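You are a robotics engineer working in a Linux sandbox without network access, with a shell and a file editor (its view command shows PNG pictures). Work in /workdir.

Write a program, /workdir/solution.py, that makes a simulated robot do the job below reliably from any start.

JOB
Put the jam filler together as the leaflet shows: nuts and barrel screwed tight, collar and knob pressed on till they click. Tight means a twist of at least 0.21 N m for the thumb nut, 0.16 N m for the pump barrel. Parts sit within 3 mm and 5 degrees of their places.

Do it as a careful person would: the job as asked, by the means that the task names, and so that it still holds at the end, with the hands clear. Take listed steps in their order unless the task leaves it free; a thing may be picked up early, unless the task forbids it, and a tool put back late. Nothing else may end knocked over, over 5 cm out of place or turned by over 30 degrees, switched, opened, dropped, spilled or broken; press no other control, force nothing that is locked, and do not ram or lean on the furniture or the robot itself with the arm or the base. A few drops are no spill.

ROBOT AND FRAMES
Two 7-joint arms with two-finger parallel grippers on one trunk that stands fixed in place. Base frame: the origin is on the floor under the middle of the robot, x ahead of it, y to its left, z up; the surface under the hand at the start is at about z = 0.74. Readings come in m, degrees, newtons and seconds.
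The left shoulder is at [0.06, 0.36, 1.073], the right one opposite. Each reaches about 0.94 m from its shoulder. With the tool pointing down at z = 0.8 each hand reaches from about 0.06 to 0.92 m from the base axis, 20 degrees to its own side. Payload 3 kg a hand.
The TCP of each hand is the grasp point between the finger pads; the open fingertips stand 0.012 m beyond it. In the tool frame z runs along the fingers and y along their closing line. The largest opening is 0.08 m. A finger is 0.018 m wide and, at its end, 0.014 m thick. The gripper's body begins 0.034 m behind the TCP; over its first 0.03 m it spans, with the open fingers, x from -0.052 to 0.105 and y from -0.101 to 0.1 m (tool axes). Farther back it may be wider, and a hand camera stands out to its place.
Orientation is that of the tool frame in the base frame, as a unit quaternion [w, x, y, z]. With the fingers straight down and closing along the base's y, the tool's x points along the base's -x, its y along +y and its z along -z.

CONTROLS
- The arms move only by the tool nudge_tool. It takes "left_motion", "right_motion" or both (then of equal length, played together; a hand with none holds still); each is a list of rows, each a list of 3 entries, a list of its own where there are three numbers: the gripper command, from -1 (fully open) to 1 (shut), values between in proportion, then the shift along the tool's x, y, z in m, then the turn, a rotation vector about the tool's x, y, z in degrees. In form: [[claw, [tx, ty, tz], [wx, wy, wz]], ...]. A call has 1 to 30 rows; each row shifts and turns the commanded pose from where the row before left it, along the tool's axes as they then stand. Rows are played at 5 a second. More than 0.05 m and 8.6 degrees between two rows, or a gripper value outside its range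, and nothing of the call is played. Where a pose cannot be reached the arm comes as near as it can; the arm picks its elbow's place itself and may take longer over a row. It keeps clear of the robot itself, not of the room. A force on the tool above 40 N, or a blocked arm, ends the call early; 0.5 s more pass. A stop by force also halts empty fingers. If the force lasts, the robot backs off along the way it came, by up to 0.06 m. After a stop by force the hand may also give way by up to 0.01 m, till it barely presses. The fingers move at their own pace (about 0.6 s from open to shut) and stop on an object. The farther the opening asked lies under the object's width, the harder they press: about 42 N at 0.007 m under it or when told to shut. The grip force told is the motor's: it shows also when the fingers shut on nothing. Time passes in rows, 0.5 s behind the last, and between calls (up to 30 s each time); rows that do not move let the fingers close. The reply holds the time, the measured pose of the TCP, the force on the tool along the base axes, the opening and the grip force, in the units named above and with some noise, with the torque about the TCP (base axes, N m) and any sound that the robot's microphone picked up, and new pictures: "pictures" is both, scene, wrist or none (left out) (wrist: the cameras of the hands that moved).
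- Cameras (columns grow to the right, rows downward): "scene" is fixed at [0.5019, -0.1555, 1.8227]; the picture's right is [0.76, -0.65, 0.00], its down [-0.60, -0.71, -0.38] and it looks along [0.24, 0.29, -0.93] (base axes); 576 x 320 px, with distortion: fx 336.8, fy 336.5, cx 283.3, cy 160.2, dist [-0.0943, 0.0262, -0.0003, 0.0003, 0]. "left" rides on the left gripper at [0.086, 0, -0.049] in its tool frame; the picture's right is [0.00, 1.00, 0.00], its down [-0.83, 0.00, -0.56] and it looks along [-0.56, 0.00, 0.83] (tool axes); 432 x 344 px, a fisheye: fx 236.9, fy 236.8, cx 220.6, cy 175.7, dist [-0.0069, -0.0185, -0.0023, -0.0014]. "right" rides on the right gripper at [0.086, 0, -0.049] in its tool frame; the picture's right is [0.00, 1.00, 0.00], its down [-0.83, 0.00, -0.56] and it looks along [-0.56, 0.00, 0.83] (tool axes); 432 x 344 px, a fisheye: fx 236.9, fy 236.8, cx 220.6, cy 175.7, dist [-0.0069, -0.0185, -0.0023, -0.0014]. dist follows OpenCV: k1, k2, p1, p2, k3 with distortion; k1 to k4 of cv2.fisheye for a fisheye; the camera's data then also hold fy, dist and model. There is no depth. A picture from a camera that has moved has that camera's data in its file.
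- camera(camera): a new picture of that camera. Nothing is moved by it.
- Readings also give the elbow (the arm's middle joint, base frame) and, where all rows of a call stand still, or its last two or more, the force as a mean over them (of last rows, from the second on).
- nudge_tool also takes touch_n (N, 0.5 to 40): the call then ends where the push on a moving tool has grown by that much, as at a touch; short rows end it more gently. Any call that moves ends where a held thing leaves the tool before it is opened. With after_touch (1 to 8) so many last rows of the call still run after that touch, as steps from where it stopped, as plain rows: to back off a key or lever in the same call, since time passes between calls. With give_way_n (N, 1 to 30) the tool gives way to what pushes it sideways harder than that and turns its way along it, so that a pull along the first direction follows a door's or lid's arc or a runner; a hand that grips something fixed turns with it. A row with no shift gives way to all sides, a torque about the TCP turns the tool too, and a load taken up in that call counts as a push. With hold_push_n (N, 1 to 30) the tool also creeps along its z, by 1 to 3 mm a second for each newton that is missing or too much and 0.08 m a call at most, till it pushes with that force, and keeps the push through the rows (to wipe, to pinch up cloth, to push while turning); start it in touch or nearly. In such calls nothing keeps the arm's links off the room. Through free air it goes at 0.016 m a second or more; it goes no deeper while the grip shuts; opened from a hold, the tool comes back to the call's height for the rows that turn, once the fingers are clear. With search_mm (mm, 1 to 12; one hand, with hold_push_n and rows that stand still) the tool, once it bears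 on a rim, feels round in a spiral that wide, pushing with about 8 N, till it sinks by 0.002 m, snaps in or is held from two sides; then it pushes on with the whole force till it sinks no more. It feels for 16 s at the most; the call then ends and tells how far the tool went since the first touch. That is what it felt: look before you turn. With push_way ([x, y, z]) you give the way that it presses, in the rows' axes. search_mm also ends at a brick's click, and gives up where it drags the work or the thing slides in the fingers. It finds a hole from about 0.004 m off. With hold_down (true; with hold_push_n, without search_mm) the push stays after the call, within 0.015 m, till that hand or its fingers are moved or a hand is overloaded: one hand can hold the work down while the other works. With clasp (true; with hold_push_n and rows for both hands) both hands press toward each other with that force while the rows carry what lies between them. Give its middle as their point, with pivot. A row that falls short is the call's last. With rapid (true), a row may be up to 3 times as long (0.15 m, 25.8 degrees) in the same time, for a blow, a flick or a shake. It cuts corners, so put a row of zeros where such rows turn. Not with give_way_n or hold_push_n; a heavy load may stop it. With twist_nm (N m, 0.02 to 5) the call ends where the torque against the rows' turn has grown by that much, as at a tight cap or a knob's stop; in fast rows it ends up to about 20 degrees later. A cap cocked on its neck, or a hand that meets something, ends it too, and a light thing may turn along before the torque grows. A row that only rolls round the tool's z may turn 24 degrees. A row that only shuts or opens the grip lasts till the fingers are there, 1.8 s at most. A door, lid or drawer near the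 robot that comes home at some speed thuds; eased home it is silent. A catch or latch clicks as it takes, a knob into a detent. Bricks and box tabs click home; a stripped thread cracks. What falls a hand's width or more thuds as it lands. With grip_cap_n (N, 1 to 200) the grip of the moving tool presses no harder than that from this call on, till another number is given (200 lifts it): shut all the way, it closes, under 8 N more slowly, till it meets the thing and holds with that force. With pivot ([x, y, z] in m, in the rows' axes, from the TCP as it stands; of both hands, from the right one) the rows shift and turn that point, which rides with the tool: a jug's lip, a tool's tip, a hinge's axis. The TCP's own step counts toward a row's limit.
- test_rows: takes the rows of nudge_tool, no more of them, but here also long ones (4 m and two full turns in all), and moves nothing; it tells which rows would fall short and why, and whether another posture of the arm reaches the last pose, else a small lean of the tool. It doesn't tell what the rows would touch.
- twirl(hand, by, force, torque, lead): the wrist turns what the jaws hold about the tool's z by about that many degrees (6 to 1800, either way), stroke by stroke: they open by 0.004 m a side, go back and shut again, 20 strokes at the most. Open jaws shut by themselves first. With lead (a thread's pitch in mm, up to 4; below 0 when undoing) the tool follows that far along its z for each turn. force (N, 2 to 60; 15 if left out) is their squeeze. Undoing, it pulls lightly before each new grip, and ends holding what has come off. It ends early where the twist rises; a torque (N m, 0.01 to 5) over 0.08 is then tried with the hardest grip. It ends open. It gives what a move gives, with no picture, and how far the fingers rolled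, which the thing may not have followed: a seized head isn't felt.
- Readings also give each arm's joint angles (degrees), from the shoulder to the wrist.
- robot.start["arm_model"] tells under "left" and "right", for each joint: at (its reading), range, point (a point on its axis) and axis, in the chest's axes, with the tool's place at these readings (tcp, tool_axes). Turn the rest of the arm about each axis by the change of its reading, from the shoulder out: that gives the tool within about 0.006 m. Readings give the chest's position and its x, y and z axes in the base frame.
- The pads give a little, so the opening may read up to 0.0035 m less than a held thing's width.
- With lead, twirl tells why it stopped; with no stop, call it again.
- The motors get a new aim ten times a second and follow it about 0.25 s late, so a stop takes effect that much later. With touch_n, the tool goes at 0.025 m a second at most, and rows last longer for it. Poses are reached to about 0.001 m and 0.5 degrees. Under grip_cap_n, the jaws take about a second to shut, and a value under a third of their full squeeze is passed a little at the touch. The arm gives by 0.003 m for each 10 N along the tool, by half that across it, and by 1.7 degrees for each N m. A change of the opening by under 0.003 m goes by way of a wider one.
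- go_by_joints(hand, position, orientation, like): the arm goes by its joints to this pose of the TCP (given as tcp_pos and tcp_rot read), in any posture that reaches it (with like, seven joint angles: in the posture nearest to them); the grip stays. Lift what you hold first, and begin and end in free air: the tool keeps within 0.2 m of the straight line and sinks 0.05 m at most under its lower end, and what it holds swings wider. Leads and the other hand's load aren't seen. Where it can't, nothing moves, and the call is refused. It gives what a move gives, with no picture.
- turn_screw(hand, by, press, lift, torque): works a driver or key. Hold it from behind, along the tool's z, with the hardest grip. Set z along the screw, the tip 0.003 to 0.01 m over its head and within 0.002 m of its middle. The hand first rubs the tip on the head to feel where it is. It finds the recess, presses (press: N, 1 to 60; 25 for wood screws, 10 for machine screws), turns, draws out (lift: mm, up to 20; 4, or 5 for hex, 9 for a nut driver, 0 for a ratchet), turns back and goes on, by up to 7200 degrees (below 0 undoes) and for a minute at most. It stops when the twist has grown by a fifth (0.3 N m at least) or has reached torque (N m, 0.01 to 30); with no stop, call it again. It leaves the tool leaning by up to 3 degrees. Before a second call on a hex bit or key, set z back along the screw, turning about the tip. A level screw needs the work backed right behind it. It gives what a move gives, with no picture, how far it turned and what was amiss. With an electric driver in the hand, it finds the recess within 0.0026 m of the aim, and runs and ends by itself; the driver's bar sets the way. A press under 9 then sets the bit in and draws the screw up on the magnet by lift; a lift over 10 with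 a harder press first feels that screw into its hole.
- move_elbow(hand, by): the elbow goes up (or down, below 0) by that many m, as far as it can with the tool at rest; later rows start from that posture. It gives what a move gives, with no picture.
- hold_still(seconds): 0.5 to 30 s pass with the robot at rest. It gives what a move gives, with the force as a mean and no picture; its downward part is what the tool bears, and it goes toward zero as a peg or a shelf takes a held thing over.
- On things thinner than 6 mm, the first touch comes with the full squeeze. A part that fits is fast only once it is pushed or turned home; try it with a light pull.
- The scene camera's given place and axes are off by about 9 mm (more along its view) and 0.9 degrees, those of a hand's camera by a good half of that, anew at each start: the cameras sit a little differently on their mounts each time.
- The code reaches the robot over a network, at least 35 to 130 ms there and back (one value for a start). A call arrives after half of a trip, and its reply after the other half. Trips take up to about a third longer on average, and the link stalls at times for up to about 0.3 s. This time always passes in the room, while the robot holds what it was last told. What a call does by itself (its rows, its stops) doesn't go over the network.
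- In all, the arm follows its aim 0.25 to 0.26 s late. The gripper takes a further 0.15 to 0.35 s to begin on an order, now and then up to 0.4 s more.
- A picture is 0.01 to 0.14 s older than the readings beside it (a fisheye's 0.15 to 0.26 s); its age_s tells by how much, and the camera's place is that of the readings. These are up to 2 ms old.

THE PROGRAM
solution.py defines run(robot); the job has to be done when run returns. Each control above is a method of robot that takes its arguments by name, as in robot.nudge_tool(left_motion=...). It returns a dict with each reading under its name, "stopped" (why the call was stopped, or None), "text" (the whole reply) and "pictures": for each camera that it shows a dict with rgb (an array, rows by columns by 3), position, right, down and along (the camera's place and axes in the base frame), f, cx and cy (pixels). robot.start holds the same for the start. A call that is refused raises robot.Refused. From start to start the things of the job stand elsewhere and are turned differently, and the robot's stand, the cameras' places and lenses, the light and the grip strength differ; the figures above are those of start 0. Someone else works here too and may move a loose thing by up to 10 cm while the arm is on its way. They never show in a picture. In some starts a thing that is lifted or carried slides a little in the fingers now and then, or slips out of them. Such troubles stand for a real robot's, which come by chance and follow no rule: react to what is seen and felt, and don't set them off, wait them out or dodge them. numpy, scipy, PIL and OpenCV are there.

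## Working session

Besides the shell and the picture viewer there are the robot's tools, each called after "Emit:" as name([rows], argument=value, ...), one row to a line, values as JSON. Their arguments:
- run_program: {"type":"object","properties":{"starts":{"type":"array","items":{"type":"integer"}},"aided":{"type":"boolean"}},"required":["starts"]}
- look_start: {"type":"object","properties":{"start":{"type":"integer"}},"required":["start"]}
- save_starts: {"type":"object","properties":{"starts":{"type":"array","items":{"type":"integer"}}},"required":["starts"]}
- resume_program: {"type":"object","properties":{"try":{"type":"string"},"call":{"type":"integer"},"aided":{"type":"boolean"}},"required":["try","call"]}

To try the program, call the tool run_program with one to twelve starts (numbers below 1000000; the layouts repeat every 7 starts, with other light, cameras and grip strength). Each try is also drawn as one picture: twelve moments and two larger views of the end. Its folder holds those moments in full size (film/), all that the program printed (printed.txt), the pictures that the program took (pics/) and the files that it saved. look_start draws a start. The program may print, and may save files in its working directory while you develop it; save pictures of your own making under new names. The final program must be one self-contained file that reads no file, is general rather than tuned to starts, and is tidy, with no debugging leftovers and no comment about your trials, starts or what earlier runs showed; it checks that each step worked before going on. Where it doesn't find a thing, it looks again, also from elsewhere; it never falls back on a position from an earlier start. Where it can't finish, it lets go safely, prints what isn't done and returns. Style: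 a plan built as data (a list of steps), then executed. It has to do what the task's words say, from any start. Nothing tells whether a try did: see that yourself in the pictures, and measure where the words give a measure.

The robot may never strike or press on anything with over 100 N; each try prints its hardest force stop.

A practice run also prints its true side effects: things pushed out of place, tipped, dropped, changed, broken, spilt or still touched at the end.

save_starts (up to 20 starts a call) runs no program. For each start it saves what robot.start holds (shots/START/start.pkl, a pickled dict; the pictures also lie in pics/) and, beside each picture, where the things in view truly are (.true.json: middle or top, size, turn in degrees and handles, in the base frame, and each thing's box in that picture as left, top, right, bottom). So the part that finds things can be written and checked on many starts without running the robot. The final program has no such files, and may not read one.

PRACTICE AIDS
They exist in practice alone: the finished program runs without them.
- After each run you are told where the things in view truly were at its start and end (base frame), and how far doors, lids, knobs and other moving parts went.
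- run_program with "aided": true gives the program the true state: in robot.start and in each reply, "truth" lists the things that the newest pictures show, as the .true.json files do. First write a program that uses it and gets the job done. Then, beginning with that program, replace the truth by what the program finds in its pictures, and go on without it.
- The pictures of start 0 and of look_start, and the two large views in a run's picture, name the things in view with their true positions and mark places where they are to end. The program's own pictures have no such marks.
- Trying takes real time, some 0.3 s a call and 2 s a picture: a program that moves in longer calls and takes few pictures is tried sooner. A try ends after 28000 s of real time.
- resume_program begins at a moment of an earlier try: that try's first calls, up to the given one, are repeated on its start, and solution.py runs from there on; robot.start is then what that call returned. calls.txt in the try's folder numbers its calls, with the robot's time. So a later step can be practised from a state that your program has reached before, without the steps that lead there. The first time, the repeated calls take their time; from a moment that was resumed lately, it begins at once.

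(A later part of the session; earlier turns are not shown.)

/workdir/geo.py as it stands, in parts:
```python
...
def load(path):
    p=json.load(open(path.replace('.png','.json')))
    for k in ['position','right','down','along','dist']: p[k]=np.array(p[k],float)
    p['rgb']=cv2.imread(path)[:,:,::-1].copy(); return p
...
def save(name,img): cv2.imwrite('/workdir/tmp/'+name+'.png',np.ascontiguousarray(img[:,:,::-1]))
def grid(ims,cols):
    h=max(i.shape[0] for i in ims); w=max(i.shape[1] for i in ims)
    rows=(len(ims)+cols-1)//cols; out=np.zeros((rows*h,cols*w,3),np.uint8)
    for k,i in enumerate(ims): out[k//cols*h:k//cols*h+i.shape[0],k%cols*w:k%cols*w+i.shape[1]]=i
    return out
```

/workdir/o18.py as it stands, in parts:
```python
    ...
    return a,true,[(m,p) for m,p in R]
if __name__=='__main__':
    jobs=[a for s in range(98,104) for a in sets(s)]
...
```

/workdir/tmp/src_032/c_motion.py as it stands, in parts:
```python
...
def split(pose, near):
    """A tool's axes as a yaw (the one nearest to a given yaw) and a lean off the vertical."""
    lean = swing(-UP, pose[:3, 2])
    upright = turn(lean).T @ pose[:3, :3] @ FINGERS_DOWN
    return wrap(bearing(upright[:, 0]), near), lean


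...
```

View /workdir/runs/032_start112/film.png

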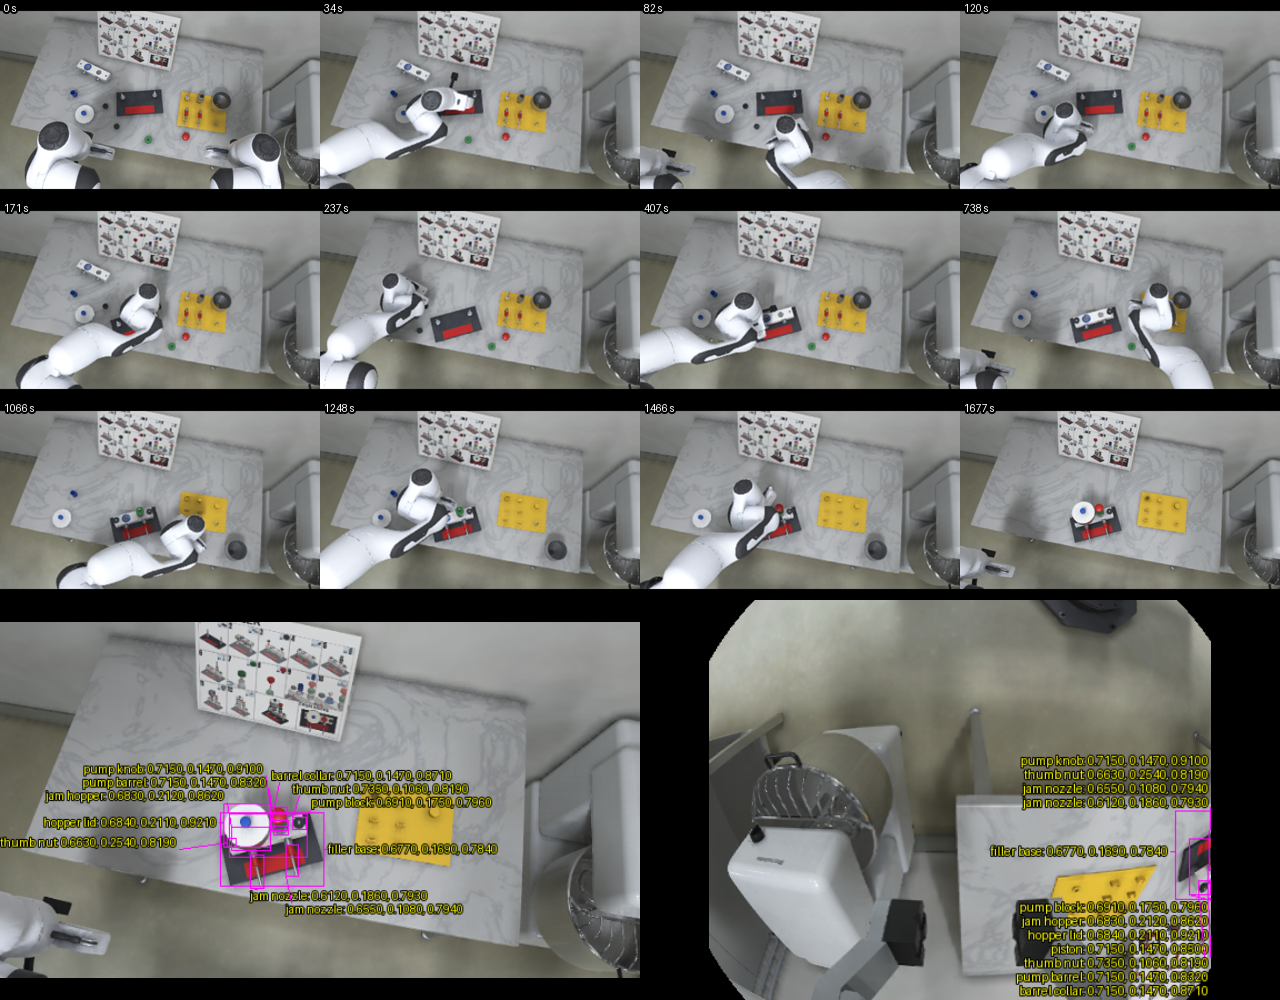

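```bash
cd /workdir && awk '$2>980 && $2<1440' runs/032_start112/calls.txt | awk '{printf "%s:%s:%s ", $1,$2,substr($4,1,3); if (NF>4) {printf "["; for(i=5;i<=NF;i++) printf "%s ",$i; printf "] "}}'; echo; ls runs/032_start112/pics | sed -n 1,6p; cat runs/032_start112/pics/$(ls runs/032_start112/pics | grep json | tail -1); cat off.py
```

```text
393:981.1:nud 394:982.1:hol 395:982.2:cam 396:983.4:nud 397:984.5:hol 398:984.5:cam 399:985.8:nud 400:986.5:nud 401:992.1:nud 402:1012.5:nud 403:1014.1:nud 404:1015.5:nud 405:1016.5:hol 406:1016.5:cam 407:1022.1:nud 408:1026.5:nud 409:1027.6:hol 410:1027.6:cam 411:1030.6:nud 412:1031.6:hol 413:1031.7:cam 414:1032.4:nud 415:1034.1:nud 416:1037.8:nud 417:1038.9:hol 418:1038.9:cam 419:1040.1:nud 420:1041.1:hol 421:1041.2:cam 422:1042.4:nud 423:1043.1:nud 424:1050.0:nud 425:1052.1:nud 426:1053.6:nud 427:1054.9:nud 428:1056.0:hol 429:1056.0:cam 430:1058.9:nud 431:1060.0:hol 432:1060.0:cam 433:1060.8:nud 434:1063.7:nud 435:1064.8:hol 436:1064.8:cam 437:1065.6:nud 438:1066.3:nud 439:1067.5:nud 440:1071.7:nud 441:1072.7:hol 442:1072.8:cam 443:1073.9:nud 444:1075.0:hol 445:1075.0:cam 446:1076.4:nud 447:1077.2:nud 448:1077.9:nud 449:1078.7:nud 450:1081.5:nud 451:1084.5:nud 452:1087.4:nud 453:1089.4:nud 454:1090.7:nud 455:1091.8:hol 456:1092.8:hol 457:1094.4:nud 458:1095.4:hol 459:1095.5:cam 460:1096.6:nud 461:1097.7:hol 462:1097.7:cam 463:1098.9:nud 464:1099.7:nud 465:1100.6:nud 466:1103.9:nud 467:1106.9:nud 468:1109.8:nud 469:1111.8:nud 470:1113.1:nud 471:1114.2:hol 472:1115.2:hol 473:1119.2:nud 474:1120.2:hol 475:1121.2:hol 476:1124.2:nud 477:1125.2:hol 478:1125.3:cam 479:1126.4:nud 480:1127.5:hol 481:1127.5:cam 482:1129.0:nud 483:1129.8:nud 484:1130.5:nud 485:1131.3:nud 486:1132.5:nud 487:1140.6:nud 488:1157.7:nud 489:1159.2:nud 490:1160.4:nud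 491:1161.4:hol 492:1162.5:hol 493:1167.1:nud 494:1168.2:hol 495:1168.2:cam 496:1169.4:nud 497:1170.4:hol 498:1170.5:cam 499:1173.6:nud 500:1174.8:nud 501:1176.1:nud 502:1178.5:nud 503:1179.5:hol 504:1179.6:cam 505:1180.7:hol 506:1181.8:nud 507:1183.2:nud 508:1184.2:hol 509:1188.2:nud 510:1189.2:hol 511:1189.3:cam 512:1192.6:nud 513:1193.7:hol 514:1193.7:cam 515:1198.3:nud 516:1199.4:hol 517:1199.4:cam 518:1207.0:nud 519:1208.0:hol 520:1208.1:cam 521:1211.5:nud 522:1212.5:hol 523:1212.6:cam 524:1217.2:nud 525:1218.2:hol 526:1218.2:cam 527:1231.9:nud 528:1233.0:hol 529:1233.0:cam 530:1234.0:nud 531:1237.2:nud 532:1240.0:nud 533:1240.7:nud 534:1242.1:nud 535:1243.0:nud 536:1247.8:nud 537:1248.8:hol 538:1248.9:cam 539:1252.2:nud 540:1253.3:hol 541:1253.3:cam 542:1257.9:nud 543:1258.9:hol 544:1259.0:cam 545:1266.6:nud 546:1267.6:hol 547:1267.7:cam 548:1271.0:nud 549:1272.1:hol 550:1272.1:cam 551:1276.7:nud 552:1277.8:hol 553:1277.8:cam 554:1290.8:nud 555:1291.8:hol 556:1291.9:cam 557:1292.8:nud 558:1293.6:nud 559:1297.2:nud 560:1300.0:nud 561:1300.7:nud 562:1302.3:nud 563:1307.1:nud 564:1308.1:hol 565:1308.1:cam 566:1311.5:nud 567:1312.5:hol 568:1312.6:cam 569:1317.2:nud 570:1318.2:hol 571:1318.2:cam 572:1325.8:nud 573:1326.8:hol 574:1326.8:cam 575:1330.2:nud 576:1331.3:hol 577:1331.3:cam 578:1335.9:nud 579:1337.0:hol 580:1337.0:cam 581:1348.5:nud 582:1349.5:hol 583:1349.6:cam 584:1350.3:nud 585:1353.3:nud 586:1354.3:hol 587:1354.4:cam 588:1355.2:nud 589:1356.5:nud 590:1362.6:nud 591:1363.6:hol 592:1363.7:cam 593:1364.8:nud 594:1365.9:hol 595:1366.0:cam 596:1368.7:nud 597:1373.1:nud 598:1375.0:nud 599:1375.8:nud 600:1378.3:nud 601:1379.0:nud 602:1379.8:nud 603:1381.6:nud 604:1382.8:nud 605:1385.7:nud 606:1392.1:nud 607:1397.9:go_ 608:1401.5:nud 609:1402.5:hol 610:1402.6:cam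 611:1403.7:nud 612:1404.8:hol 613:1404.8:cam 614:1408.1:nud 615:1409.3:nud 616:1410.6:nud 617:1414.9:nud 618:1420.3:nud 619:1421.4:hol 620:1421.4:cam 621:1422.2:nud 622:1425.1:nud 623:1426.2:hol 624:1426.2:cam 625:1427.9:nud 626:1432.1:nud 627:1433.1:hol 628:1433.2:cam 629:1434.3:nud 630:1435.3:hol 631:1435.4:cam 632:1436.6:nud 633:1437.3:nud 634:1438.1:nud 
000_left.json
000_left.png
000_right.json
000_right.png
000_scene.json
000_scene.png
{"position": [0.5114, 0.2205, 0.9608], "right": [0.2907, 0.9568, 0.0015], "down": [0.7906, -0.2411, 0.5628], "along": [0.5389, -0.1624, -0.8266], "f": 236.9, "cx": 220.6, "cy": 175.7, "fy": 236.8, "dist": [-0.0069, -0.0185, -0.0023, -0.0014], "model": "fisheye", "age_s": 0.19}"""offline helpers: load program parts and old pictures"""
import glob, pickle, json, sys, time
import numpy as np, cv2
np.set_printoptions(suppress=True,precision=4,linewidth=200)
def log(*a,**k): pass
def trace(*a,**k): pass
def tell(*a,**k): pass
DEV={'truth':[]}
for f in ['a_geometry','b_vision','c_motion','d_search','e_handling','f_job']:
    try: src=open(f'/workdir/src/{f}.py').read()
    except FileNotFoundError: continue
    exec(compile(src,f'/workdir/src/{f}.py','exec'))
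from geo import save, grid, pk
class FakeArm:
    def __init__(s,mount=None): s.mount=np.eye(4) if mount is None else mount
def qpose(r,h):
    q=r[h+'_tcp_rot']; return frame(r[h+'_tcp_pos'],Rotation.from_quat([q[1],q[2],q[3],q[0]]).as_matrix())
def oldpic(run,n,arm,h='left'):
    d=pk(glob.glob(f'/workdir/runs/{run}_*/{n}.pkl')[0]); r=d['last']
    p=Picture(d['pic'],arm,[(hand_shapes(r[h+'_grip_width'])[0],qpose(r,h))]); p.raw=d['pic']['rgb']; return p
def overlay(pic,items,size=480,pad=15,others=(),whole=False):
    U=[]
    for shape,pose in items:
        for t,X,px,n in outline(shape,pose,pic,others,2): U.append(px)
    U=np.vstack(U) if U else np.array([[0,0],[432,344.]]); lo,hi=U.min(0),U.max(0)
    if whole: lo,hi=np.array([15,0]),np.array([417,344])
    m=(lo+hi)/2; half=(hi-lo).max()/2+pad; k=size/2/half
    M=np.array([[-k,0,size/2+k*m[0]],[0,-k,size/2+k*m[1]]]); im=cv2.warpAffine(pic.raw,M,(size,size),flags=cv2.INTER_CUBIC)
    for q in U@M[:,:2].T+M[:,2]: cv2.circle(im,tuple((q*16).astype(int)),10,(0,255,255),-1,cv2.LINE_AA,4)
    return im
def flat(x,y,yaw,z=0.74): return frame([x,y,z],turn(UP*yaw))
def show(p): return f"{(p[:3,3]*1e3).round(2)} yaw {bearing(p[:3,0]):.2f} lean {swing(UP,p[:3,2])[:2].round(2)}"
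def truths(s):
    T={}
    for f in sorted(glob.glob(f'/workdir/shots/{s%7}/pics/*.true.json')+glob.glob(f'/workdir/shots/{s%7+7}/pics/*.true.json')):
        for t in json.load(open(f))['things']: T[(t['name'],tuple(t['centre']))]=t
    return list(T.values())
KIND={'filler base':'base','pump block':'block','jam nozzle':'nozzle','valve cage':'cage','valve ball':'ball','jam hopper':'hopper','hopper lid':'lid','piston':'piston','thumb nut':'nut','pump barrel':'barrel','barrel collar':'collar','pump knob':'knob','draining board':'board'}
def terr(thing,T):
    c=[t for t in T if KIND.get(t['name'])==thing.kind]
    if not c or not thing.known: return None
    t=min(c,key=lambda t:length(t['centre']-thing.middle)); return (thing.middle-t['centre'])*1e3,t
class FakeRobot:
    def __init__(s,i): s.start=pk(f'/workdir/shots/{i}/start.pkl')
def rundir(run,start=None): return sorted(glob.glob(f"/workdir/runs/{int(run):03d}_start{'*' if start is None else start}"))[0]
def shot(d,n):
    """picture n of a try, with the worker as it was then"""
    s=pk(f'{d}/p{n}.pkl'); W=Worker(FakeRobot(0)); st=s['state']
    by={**W.scene.things,'left':W.left,'right':W.right,None:None}
    for k,(c,o,f) in st['things'].items():
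        t=W.scene[k]; t.carrier,t.offset,t.fitted=by[c],None if o is None else np.array(o),f
    for a in W.arms:
        m,a.claw,l=st['arms'][a.side]; a.mount,a.load=np.array(m),by[l]
    W.scene.front=st['front']
    arm=by[s['side']]; arm.pose,arm.opening=s['pose'],s['opening']
    data={**s['data'],'rgb':cv2.imdecode(s['data']['rgb'],1)}
    p=Picture(data,arm); p.raw=data['rgb']; p.truth=s['truth']; p.W=W; p.number=n
    return p
def sheet(d,ns,name='a',cols=4,lines=True,k=1.0):
    ims=[]
    for n in ns:
        p=shot(d,n); sc=p.W.scene; im=cv2.resize(np.ascontiguousarray(p.raw[::-1,::-1]),None,fx=k,fy=k,interpolation=cv2.INTER_CUBIC)
        if lines:
            for t in sc.known():
                for _,X,px,_n in outline(t.shape,t.pose,p,sc.screens(t),4):
                    for q in (np.array([431,343])-px+.5)*k-.5: cv2.circle(im,tuple((q*16).astype(int)),8,(0,255,255),-1,cv2.LINE_AA,4)
        cv2.putText(im,str(n),(4,16),0,0.6,(255,255,0),2); ims.append(im)
    save(name,grid(ims,cols))
```

```bash
cd /workdir && cat > fin.py <<'E'
"""fin.py run start call call ... : sheet of the pictures that a final-build try took at these camera calls"""
import sys,glob,json,cv2,numpy as np
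from geo import save, grid
def pics(run,start):
    d=glob.glob(f'runs/{int(run):03d}_start{start}')[0]
    cams=[int(l.split()[0]) for l in open(d+'/calls.txt') if l.split()[3]=='camera']
    files=sorted(f for f in glob.glob(d+'/pics/*.png') if '/000_' not in f)
    return dict(zip(cams,files)),len(cams),len(files)
if __name__=='__main__':
    P,a,b=pics(*sys.argv[1:3]); print(a,b); ims=[]
    for c in map(int,sys.argv[3:]):
        im=cv2.imread(P[c])[::-1,::-1,::-1].copy(); j=json.load(open(P[c][:-3]+'json')); print(c,P[c].split('/')[-1],j['position'],j['along'])
        cv2.putText(im,str(c),(4,16),0,0.6,(255,255,0),2); ims.append(im)
    save('a',grid(ims,4))
E
python3 fin.py 32 112 395 398 406 410 412 418 421 429 432 436 442 445 459 462 478 481
```

```text
164 164
395 441_right.png [0.6405, 0.0809, 1.0371] [0.6143, 0.5305, -0.5841]
398 444_right.png [0.6402, 0.0823, 1.0054] [0.6144, 0.5308, -0.5838]
406 453_right.png [0.64, 0.0813, 0.9467] [0.6022, 0.5341, -0.5932]
410 457_left.png [0.526, 0.0133, 0.8489] [0.4899, -0.2814, -0.8251]Traceback (most recent call last):
  File "/workdir/fin.py", line 12, in <module>
    im=cv2.imread(P[c])[::-1,::-1,::-1].copy(); j=json.load(open(P[c][:-3]+'json')); print(c,P[c].split('/')[-1],j['position'],j['along'])
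                  ~^^^
KeyError: 412
```

View /workdir/tmp/a.png

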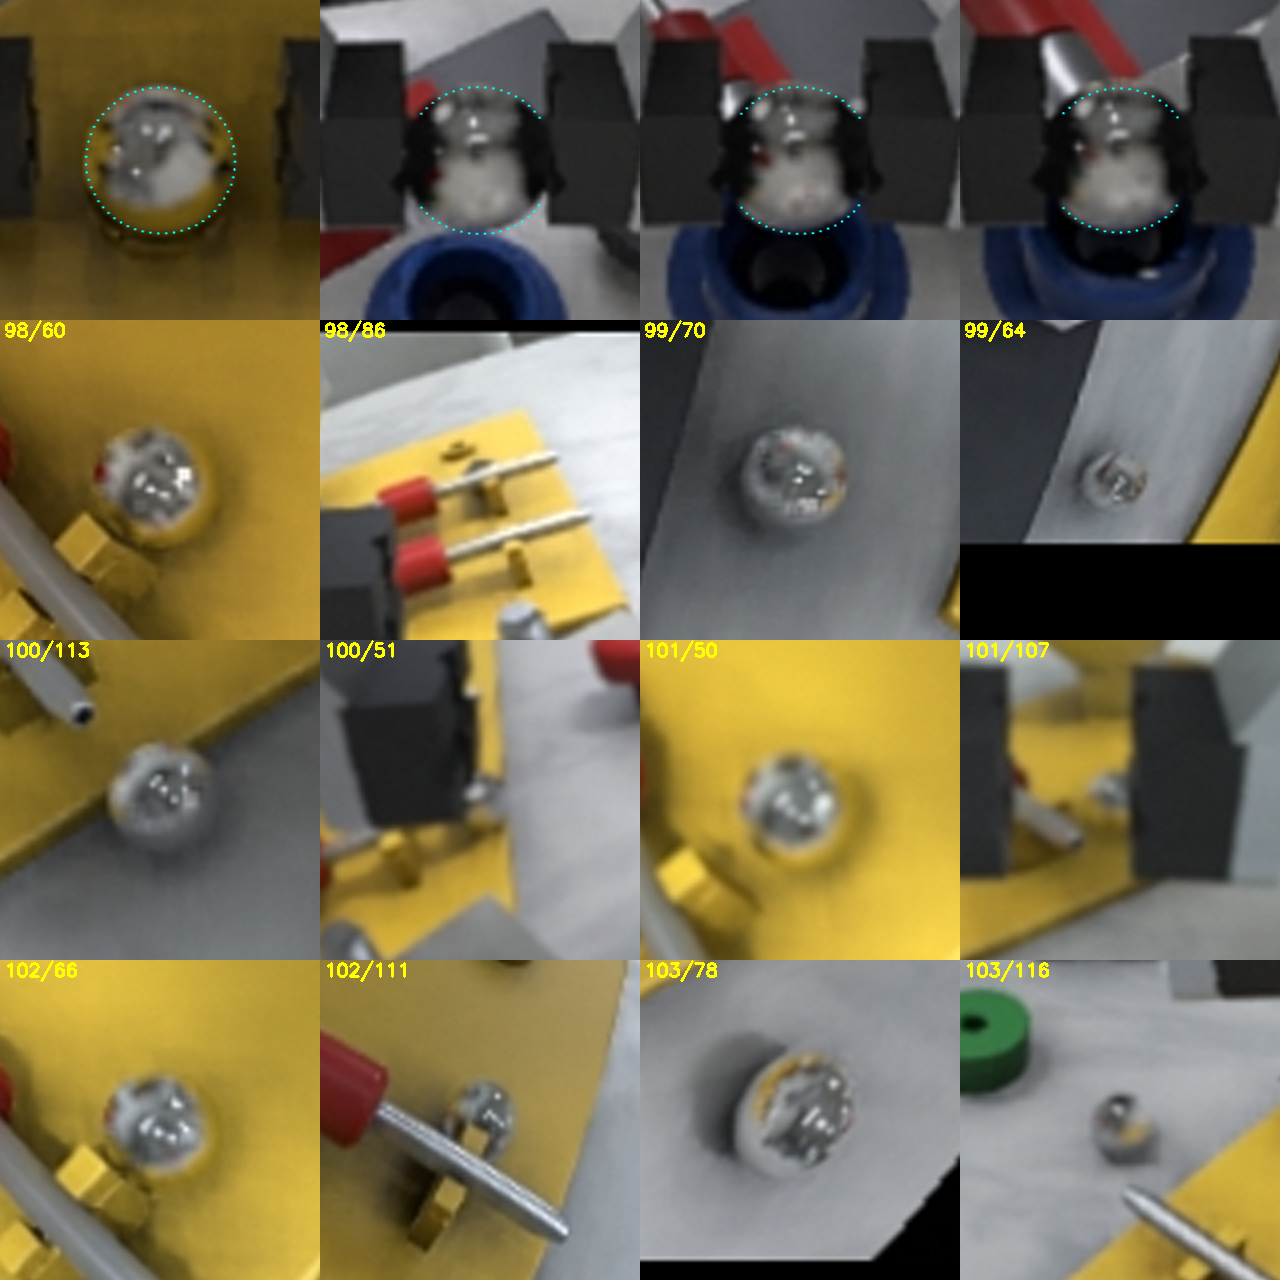

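```bash
cd /workdir && python3 fin.py 32 112 406 413 418 421 429 432 436 442 445 459 462 478 481 495 498 504
```

```text
164 164
406 453_right.png [0.64, 0.0813, 0.9467] [0.6022, 0.5341, -0.5932]
413 460_left.png [0.5257, 0.0111, 0.8063] [0.4908, -0.2732, -0.8273]
418 465_left.png [0.6343, 0.1738, 1.0213] [0.5288, -0.1715, -0.8312]
421 468_left.png [0.633, 0.1742, 0.9891] [0.5361, -0.1822, -0.8242]
429 476_left.png [0.6353, 0.1769, 0.9672] [0.5346, -0.1869, -0.8242]
432 479_left.png [0.5873, -0.0404, 0.8583] [0.4572, -0.3247, -0.828]
436 483_left.png [0.5851, -0.0406, 0.8153] [0.4569, -0.3306, -0.8258]
442 490_left.png [0.6334, 0.1767, 1.0309] [0.5289, -0.1799, -0.8294]
445 493_left.png [0.6336, 0.1745, 0.9998] [0.5309, -0.1871, -0.8265]
459 507_left.png [0.6356, 0.1757, 1.0314] [0.5183, -0.184, -0.8351]
462 510_left.png [0.6345, 0.1743, 1.002] [0.5222, -0.1793, -0.8337]
478 527_left.png [0.6355, 0.1777, 1.0295] [0.523, -0.1821, -0.8327]
481 530_left.png [0.6351, 0.1758, 1.0039] [0.5116, -0.1795, -0.8403]
495 544_left.png [0.8642, 0.2645, 0.8711] [-0.3243, -0.3237, -0.8888]
498 547_left.png [0.8657, 0.2646, 0.8441] [-0.3185, -0.3227, -0.8913]
504 553_left.png [0.8559, 0.2916, 0.8451] [-0.346, -0.6016, -0.72]
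```

View /workdir/tmp/a.png

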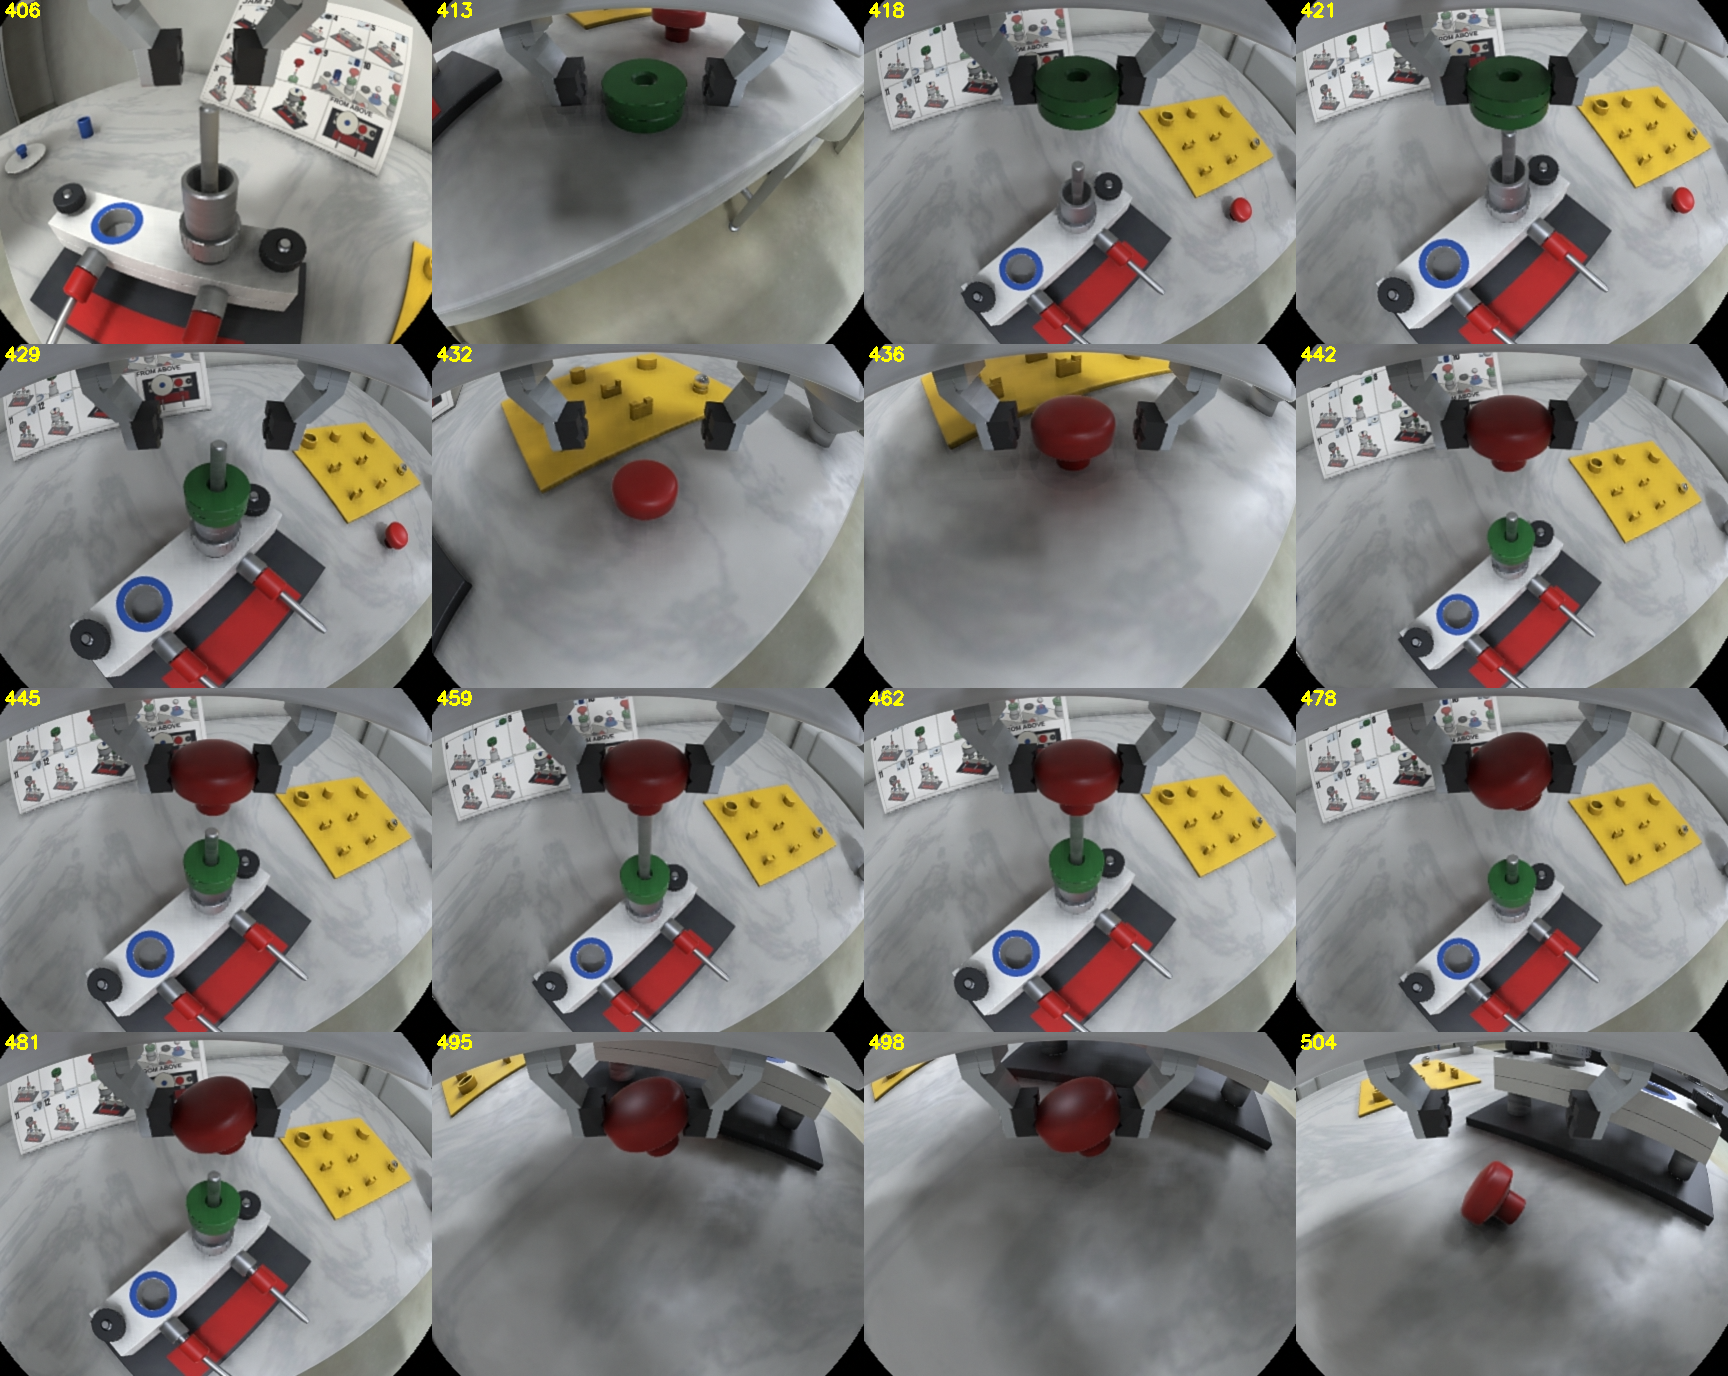

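```bash
cd /workdir && for f in runs/02[4-8]_start*/log.txt runs/030_start96/log.txt; do awk '/===== 12/{p=1} /===== 1[3-7]/{p=0} p && /felt|hold_push|searched/' $f | sed "s/'push_way[^]]*\]//; s/stopped in row \([0-9]*\) ([a-z]* hand): /ST\1 /; s/; the commanded pose is now[^;.]*//; s/ M [^w]* w / w /; s/ J [-0-9 ]* / /; s/  */ /g" | cut -c1-210 | sed "s|^|${f:5:12} |" ; done | head -90
```

```text
024_start38/ 1140.7 felt True [-0.1739 -0.3534 0.6112]
024_start39/ 1099.5 felt True [-0.3239 0.345 0.4982]
024_start40/ 1313.3 felt True [0.1867 0.7288 7.2416]
024_start40/ 1320.3 #498 l 5 {'hold_push_n': 8, , 'search_mm': 3} [687.3 212. 826.2] y70.4 t8.9 F -0.4 1.6 0.6 w 27.5 38.2 the left tool went since the first touch: [-0.0012, 0.0003, 0.0001] ST5 it sank and bears again, or 
024_start40/ 1320.3 searched [-0.634 0.2058 0.2436]
024_start41/ 1177.3 felt True [-0.1509 0.8243 0.1994]
024_start42/ 1242.7 felt True [ 0.1594 -0.3359 5.2749]
024_start42/ 1248.8 #498 l 5 {'hold_push_n': 8, , 'search_mm': 3} [691. 213.5 826.2] y67.0 t9.3 F 0.6 -0.8 0.7 w 27.4 24.1 the left tool went since the first touch: [-0.0011, 0.0001, 0.0002] ST5 it sank and bears again, or 
024_start42/ 1248.8 searched [-0.1434 -0.4183 1.5753]
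024_start43/ 1590.8 felt True [ 0.1054 0.4709 17.1837]
024_start43/ 1594.4 #465 l 5 {'hold_push_n': 8, , 'search_mm': 3} [702.5 205.9 825.9] y64.4 t10.1 F 0.3 0.8 0.6 w 27.8 23.2 the left tool went since the first touch: [-0.0008, 0.0003, -0.0172] ST5 it sank and bears again, o
024_start43/ 1594.4 searched [-0.2236 -0.1225 0.0888]
024_start44/ 1305.8 felt True [-0.7395 0.6661 0.3102]
024_start45/ 1260.8 felt True [-0.5641 0.6916 0.1398]
024_start46/ 1098.9 felt True [-0.5009 0.4277 -0.7906]
024_start47/ 1225.7 felt True [ 0.2072 0.0744 17.62 ]
024_start47/ 1229.0 #469 l 5 {'hold_push_n': 8, , 'search_mm': 3} [689.6 213.2 825.9] y68.4 t9.9 F -0.3 0.6 0.7 w 27.3 43.7 the left tool went since the first touch: [-0.0003, -0.0001, -0.0168] ST5 it sank and bears again, 
024_start47/ 1229.0 searched [-0.1002 -0.7675 0.6228]
024_start48/ 1322.3 felt True [ 0.1601 -0.3334 0.771 ]
025_start58/ 1827.2 felt True [-0.5318 -0.0824 -0.6656]
028_start74/ 1099.5 felt True [0.786 0.0615 0.0203]
028_start75/ 1454.4 felt True [ 0.2532 -0.2262 -0.169 ]
028_start76/ 1129.7 felt True [ 0.3214 0.1406 -0.082 ]
028_start77/ 1121.9 felt True [ 0.1361 -0.2615 0.104 ]
028_start78/ 1163.5 felt True [ 0.0532 -0.286 0.2018]
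028_start79/ 1213.4 felt True [-0.3547 0.7427 0.0968]
028_start80/ 1108.9 felt True [0.1764 0.705 0.1897]
028_start81/ 1287.1 felt True [ 0.4027 -0.6674 -0.1298]
028_start82/ 1190.0 felt True [-0.3505 0.2475 0.1018]
028_start83/ 1171.3 felt True [ 0.9753 -0.2656 0.1024]
028_start84/ 2017.0 felt True [ 0.7377 0.5009 -0.0403]
028_start85/ 1149.4 felt True [ 0.9121 -0.5235 0.094 ]
030_start96/ 1289.6 felt True [-0.1752 -0.2368 0.0206]
```

```bash
cd /workdir && cat runs/0*/log.txt | grep -o 'heard: .*' | sed 's/[0-9.]\+/N/g' | cut -c1-80 | sort | uniq -c | sort -rn | head -20
```

```text
     59 heard: snap stopped in row N (left hand): the force on the tool changed by as mu
     13 heard: snap stopped in row N (left hand): it sank and bears again, or is held fr
      9 heard: thud
      3 heard: thud stops so far: N, the hardest at N N
      3 heard: snap
      2 heard: thud stopped in row N (left hand): the held thing left the tool; the comm
      2 heard: snap stops so far: N, the hardest at N N stopped in row N (left hand): th
      2 heard: pop
      1 heard: thud, thud
      1 heard: thud stopped in row N (right hand): the held thing left the tool; the com
```

```bash
cd /workdir && for f in runs/02[2-8]_start*/log.txt runs/030_start96/log.txt; do awk '/=====/{p=0} /===== [0-9]* knob/{p=1} p && /held knob/{q=1} /=====/{q=0} p && q && /felt|hold_push|searched|touch_n|heard|SETB/' $f | sed "s/, 'push_way[^]]*\]//; s/stopped in row \([0-9]*\) ([a-z]* hand): .*/ST\1 /; s/; the commanded pose is now[^;.]*//; s/ M [^w]* w / w /; s/ J [-0-9 ]* / /; s/  */ /g; s/ *[0-9.]* #[0-9]* //; s/\[[0-9.]* [0-9.]* \([0-9.]*\) *\] y[-0-9.]* t[0-9.]*/\1/; s/the [a-z]* tool went since the first touch//; s/^ *[0-9.]* \(felt\|searched\)/\1/; s/\(\.[0-9]\)[0-9][0-9][0-9]/\1/g" | tr '\n' '|'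 | cut -c1-420 | sed "s|^|${f:5:3}/${f:14:2} |"; echo; done | grep -v '^$'
```

```text
023/26 l 14 {'touch_n': 4} 920.2 F 0.8 0.2 -0.1 w 36.0 34.8 heard: snap ST14 |felt True [ 0.2 -0.2 0.171 ]|
023/27 l 13 {'touch_n': 4} 919.9 F -0.1 -1.1 -0.3 w 35.8 39.8 heard: snap ST13 |felt True [ 0.535 -0.214 -0.32 ]|
023/35 l 14 {'touch_n': 4} 920.1 F 0.3 0.3 -0.1 w 36.4 30.3 heard: snap ST14 |felt True [ 0.2 -0.2 -0.0]|
024/38 l 14 {'touch_n': 4} 920.4 F 0.2 0.4 0.5 w 35.9 43.8 heard: snap ST14 |felt True [ 0.2 0.0 -0.0]|
024/39 l 14 {'touch_n': 4} 920.2 F 0.3 -0.7 0.1 w 35.8 40.4 heard: snap ST14 |felt True [-0.13 -0.5 0.1]|
024/40 l 14 {'touch_n': 4} 920.5 F -2.3 0.0 0.1 w 35.9 37.8 heard: snap ST12 |felt True [ 0.6 -0.9 -0.1]|
024/41 l 14 {'touch_n': 4} 919.9 F 0.4 -0.6 -0.1 w 35.9 36.6 heard: snap ST14 |felt True [ 0.7 -0.4 0.2]|
024/42 l 15 {'touch_n': 4} 929.1 F -1.0 -0.5 0.1 w 36.2 23.7 ST6 |felt True [0.21 0.2 9.456 ]|l 5 {'hold_push_n': 8, 'search_mm': 3} 919.7 F -1.3 0.4 0.7 w 36.2 24.0 : [-0.0, 0.0, -0.0] heard: snap ST5 |searched [ 0.0 -0.1 0.0]|
024/43 l 14 {'touch_n': 4} 920.9 F 0.5 -0.1 -0.5 w 36.2 22.6 heard: snap ST13 |felt True [-0.7 0.5 0.2]|
024/44 l 14 {'touch_n': 4} 920.1 F -0.4 -0.6 -0.5 w 36.2 23.9 heard: snap ST14 |felt True [ 0.7 -0.3 0.3]|
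024/45 l 14 {'touch_n': 4} 930.3 F -1.6 -0.5 0.3 w 36.1 33.6 ST6 |felt True [-0.0 0.5 10.0]|l 5 {'hold_push_n': 8, 'search_mm': 3} 920.5 F -1.0 -1.1 0.1 w 36.1 33.2 : [-0.0, 0.0, -0.0] heard: snap ST5 |searched [-0.1 -0.249 0.2]|
024/46 l 14 {'touch_n': 4} 919.4 F -0.2 0.6 0.8 w 36.5 21.1 heard: snap ST14 |felt True [ 0.8 0.4 -0.7]|
024/47 l 14 {'touch_n': 4} 920.7 F 0.5 -0.7 -0.9 w 36.0 43.4 heard: snap ST14 |felt True [-0.5 -0.2 1.1]|
024/48 l 14 {'touch_n': 4} 919.9 F -0.6 0.7 0.8 w 36.3 22.8 heard: snap ST14 |felt True [ 0.8 -0.2 0.0]|
025/58 l 14 {'touch_n': 4} 918.3 F 2.0 0.6 0.7 w 36.4 41.5 heard: snap ST13 |felt True [-0.5 -0.0 -0.6]|
028/74 l 14 {'touch_n': 4} 920.1 F 0.3 0.0 0.6 w 36.2 29.5 heard: snap ST14 |felt True [0.786 0.0 0.0]|
028/75 l 14 {'touch_n': 4} 919.6 F -1.0 0.0 -0.5 w 36.0 34.3 heard: snap ST14 |felt True [ 0.2 -0.2 -0.169 ]|
028/76 l 14 {'touch_n': 4} 919.9 F -0.4 0.2 -1.9 w 36.1 39.4 heard: snap ST13 |felt True [ 0.3 0.1 -0.082 ]|
028/77 l 14 {'touch_n': 4} 919.8 F -1.0 1.0 -0.3 w 36.0 36.9 heard: snap ST13 |felt True [ 0.1 -0.2 0.104 ]|
028/78 l 14 {'touch_n': 4} 920.4 F 1.0 0.4 0.1 w 36.0 42.7 heard: snap ST13 |felt True [ 0.0 -0.286 0.2]|
028/79 l 14 {'touch_n': 4} 919.6 F -0.5 0.7 -0.1 w 35.9 44.1 heard: snap ST13 |felt True [-0.3 0.7 0.0]|
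028/80 l 14 {'touch_n': 4} 920.3 F -0.6 0.5 -0.3 w 35.4 38.4 heard: snap ST13 |felt True [0.1 0.705 0.1]|
028/81 l 14 {'touch_n': 4} 920.2 F -0.4 0.4 0.8 w 36.3 29.7 heard: snap ST13 |felt True [ 0.4 -0.6 -0.1]|
028/82 l 14 {'touch_n': 4} 919.7 F -2.2 0.5 0.3 w 36.6 26.4 heard: snap ST13 |felt True [-0.3 0.2 0.1]|
028/83 l 14 {'touch_n': 4} 920.6 F -0.1 -0.6 0.6 w 36.4 23.6 heard: snap ST13 |felt True [ 0.9 -0.2 0.1]|
028/84 l 14 {'touch_n': 4} 919.7 F 0.9 -0.8 1.5 w 36.0 31.8 heard: snap stops so far: 1, the hardest at 40 N ST13 |felt True [ 0.7 0.5 -0.0]|
028/85 l 13 {'touch_n': 4} 920.5 F -0.6 -0.2 -0.3 w 35.9 34.2 heard: snap ST13 |felt True [ 0.9 -0.5 0.094 ]|
030/96 l 14 {'touch_n': 4} 920.3 F 0.9 0.5 1.8 w 36.6 21.8 heard: snap ST14 |felt True [-0.1 -0.2 0.0]|
```

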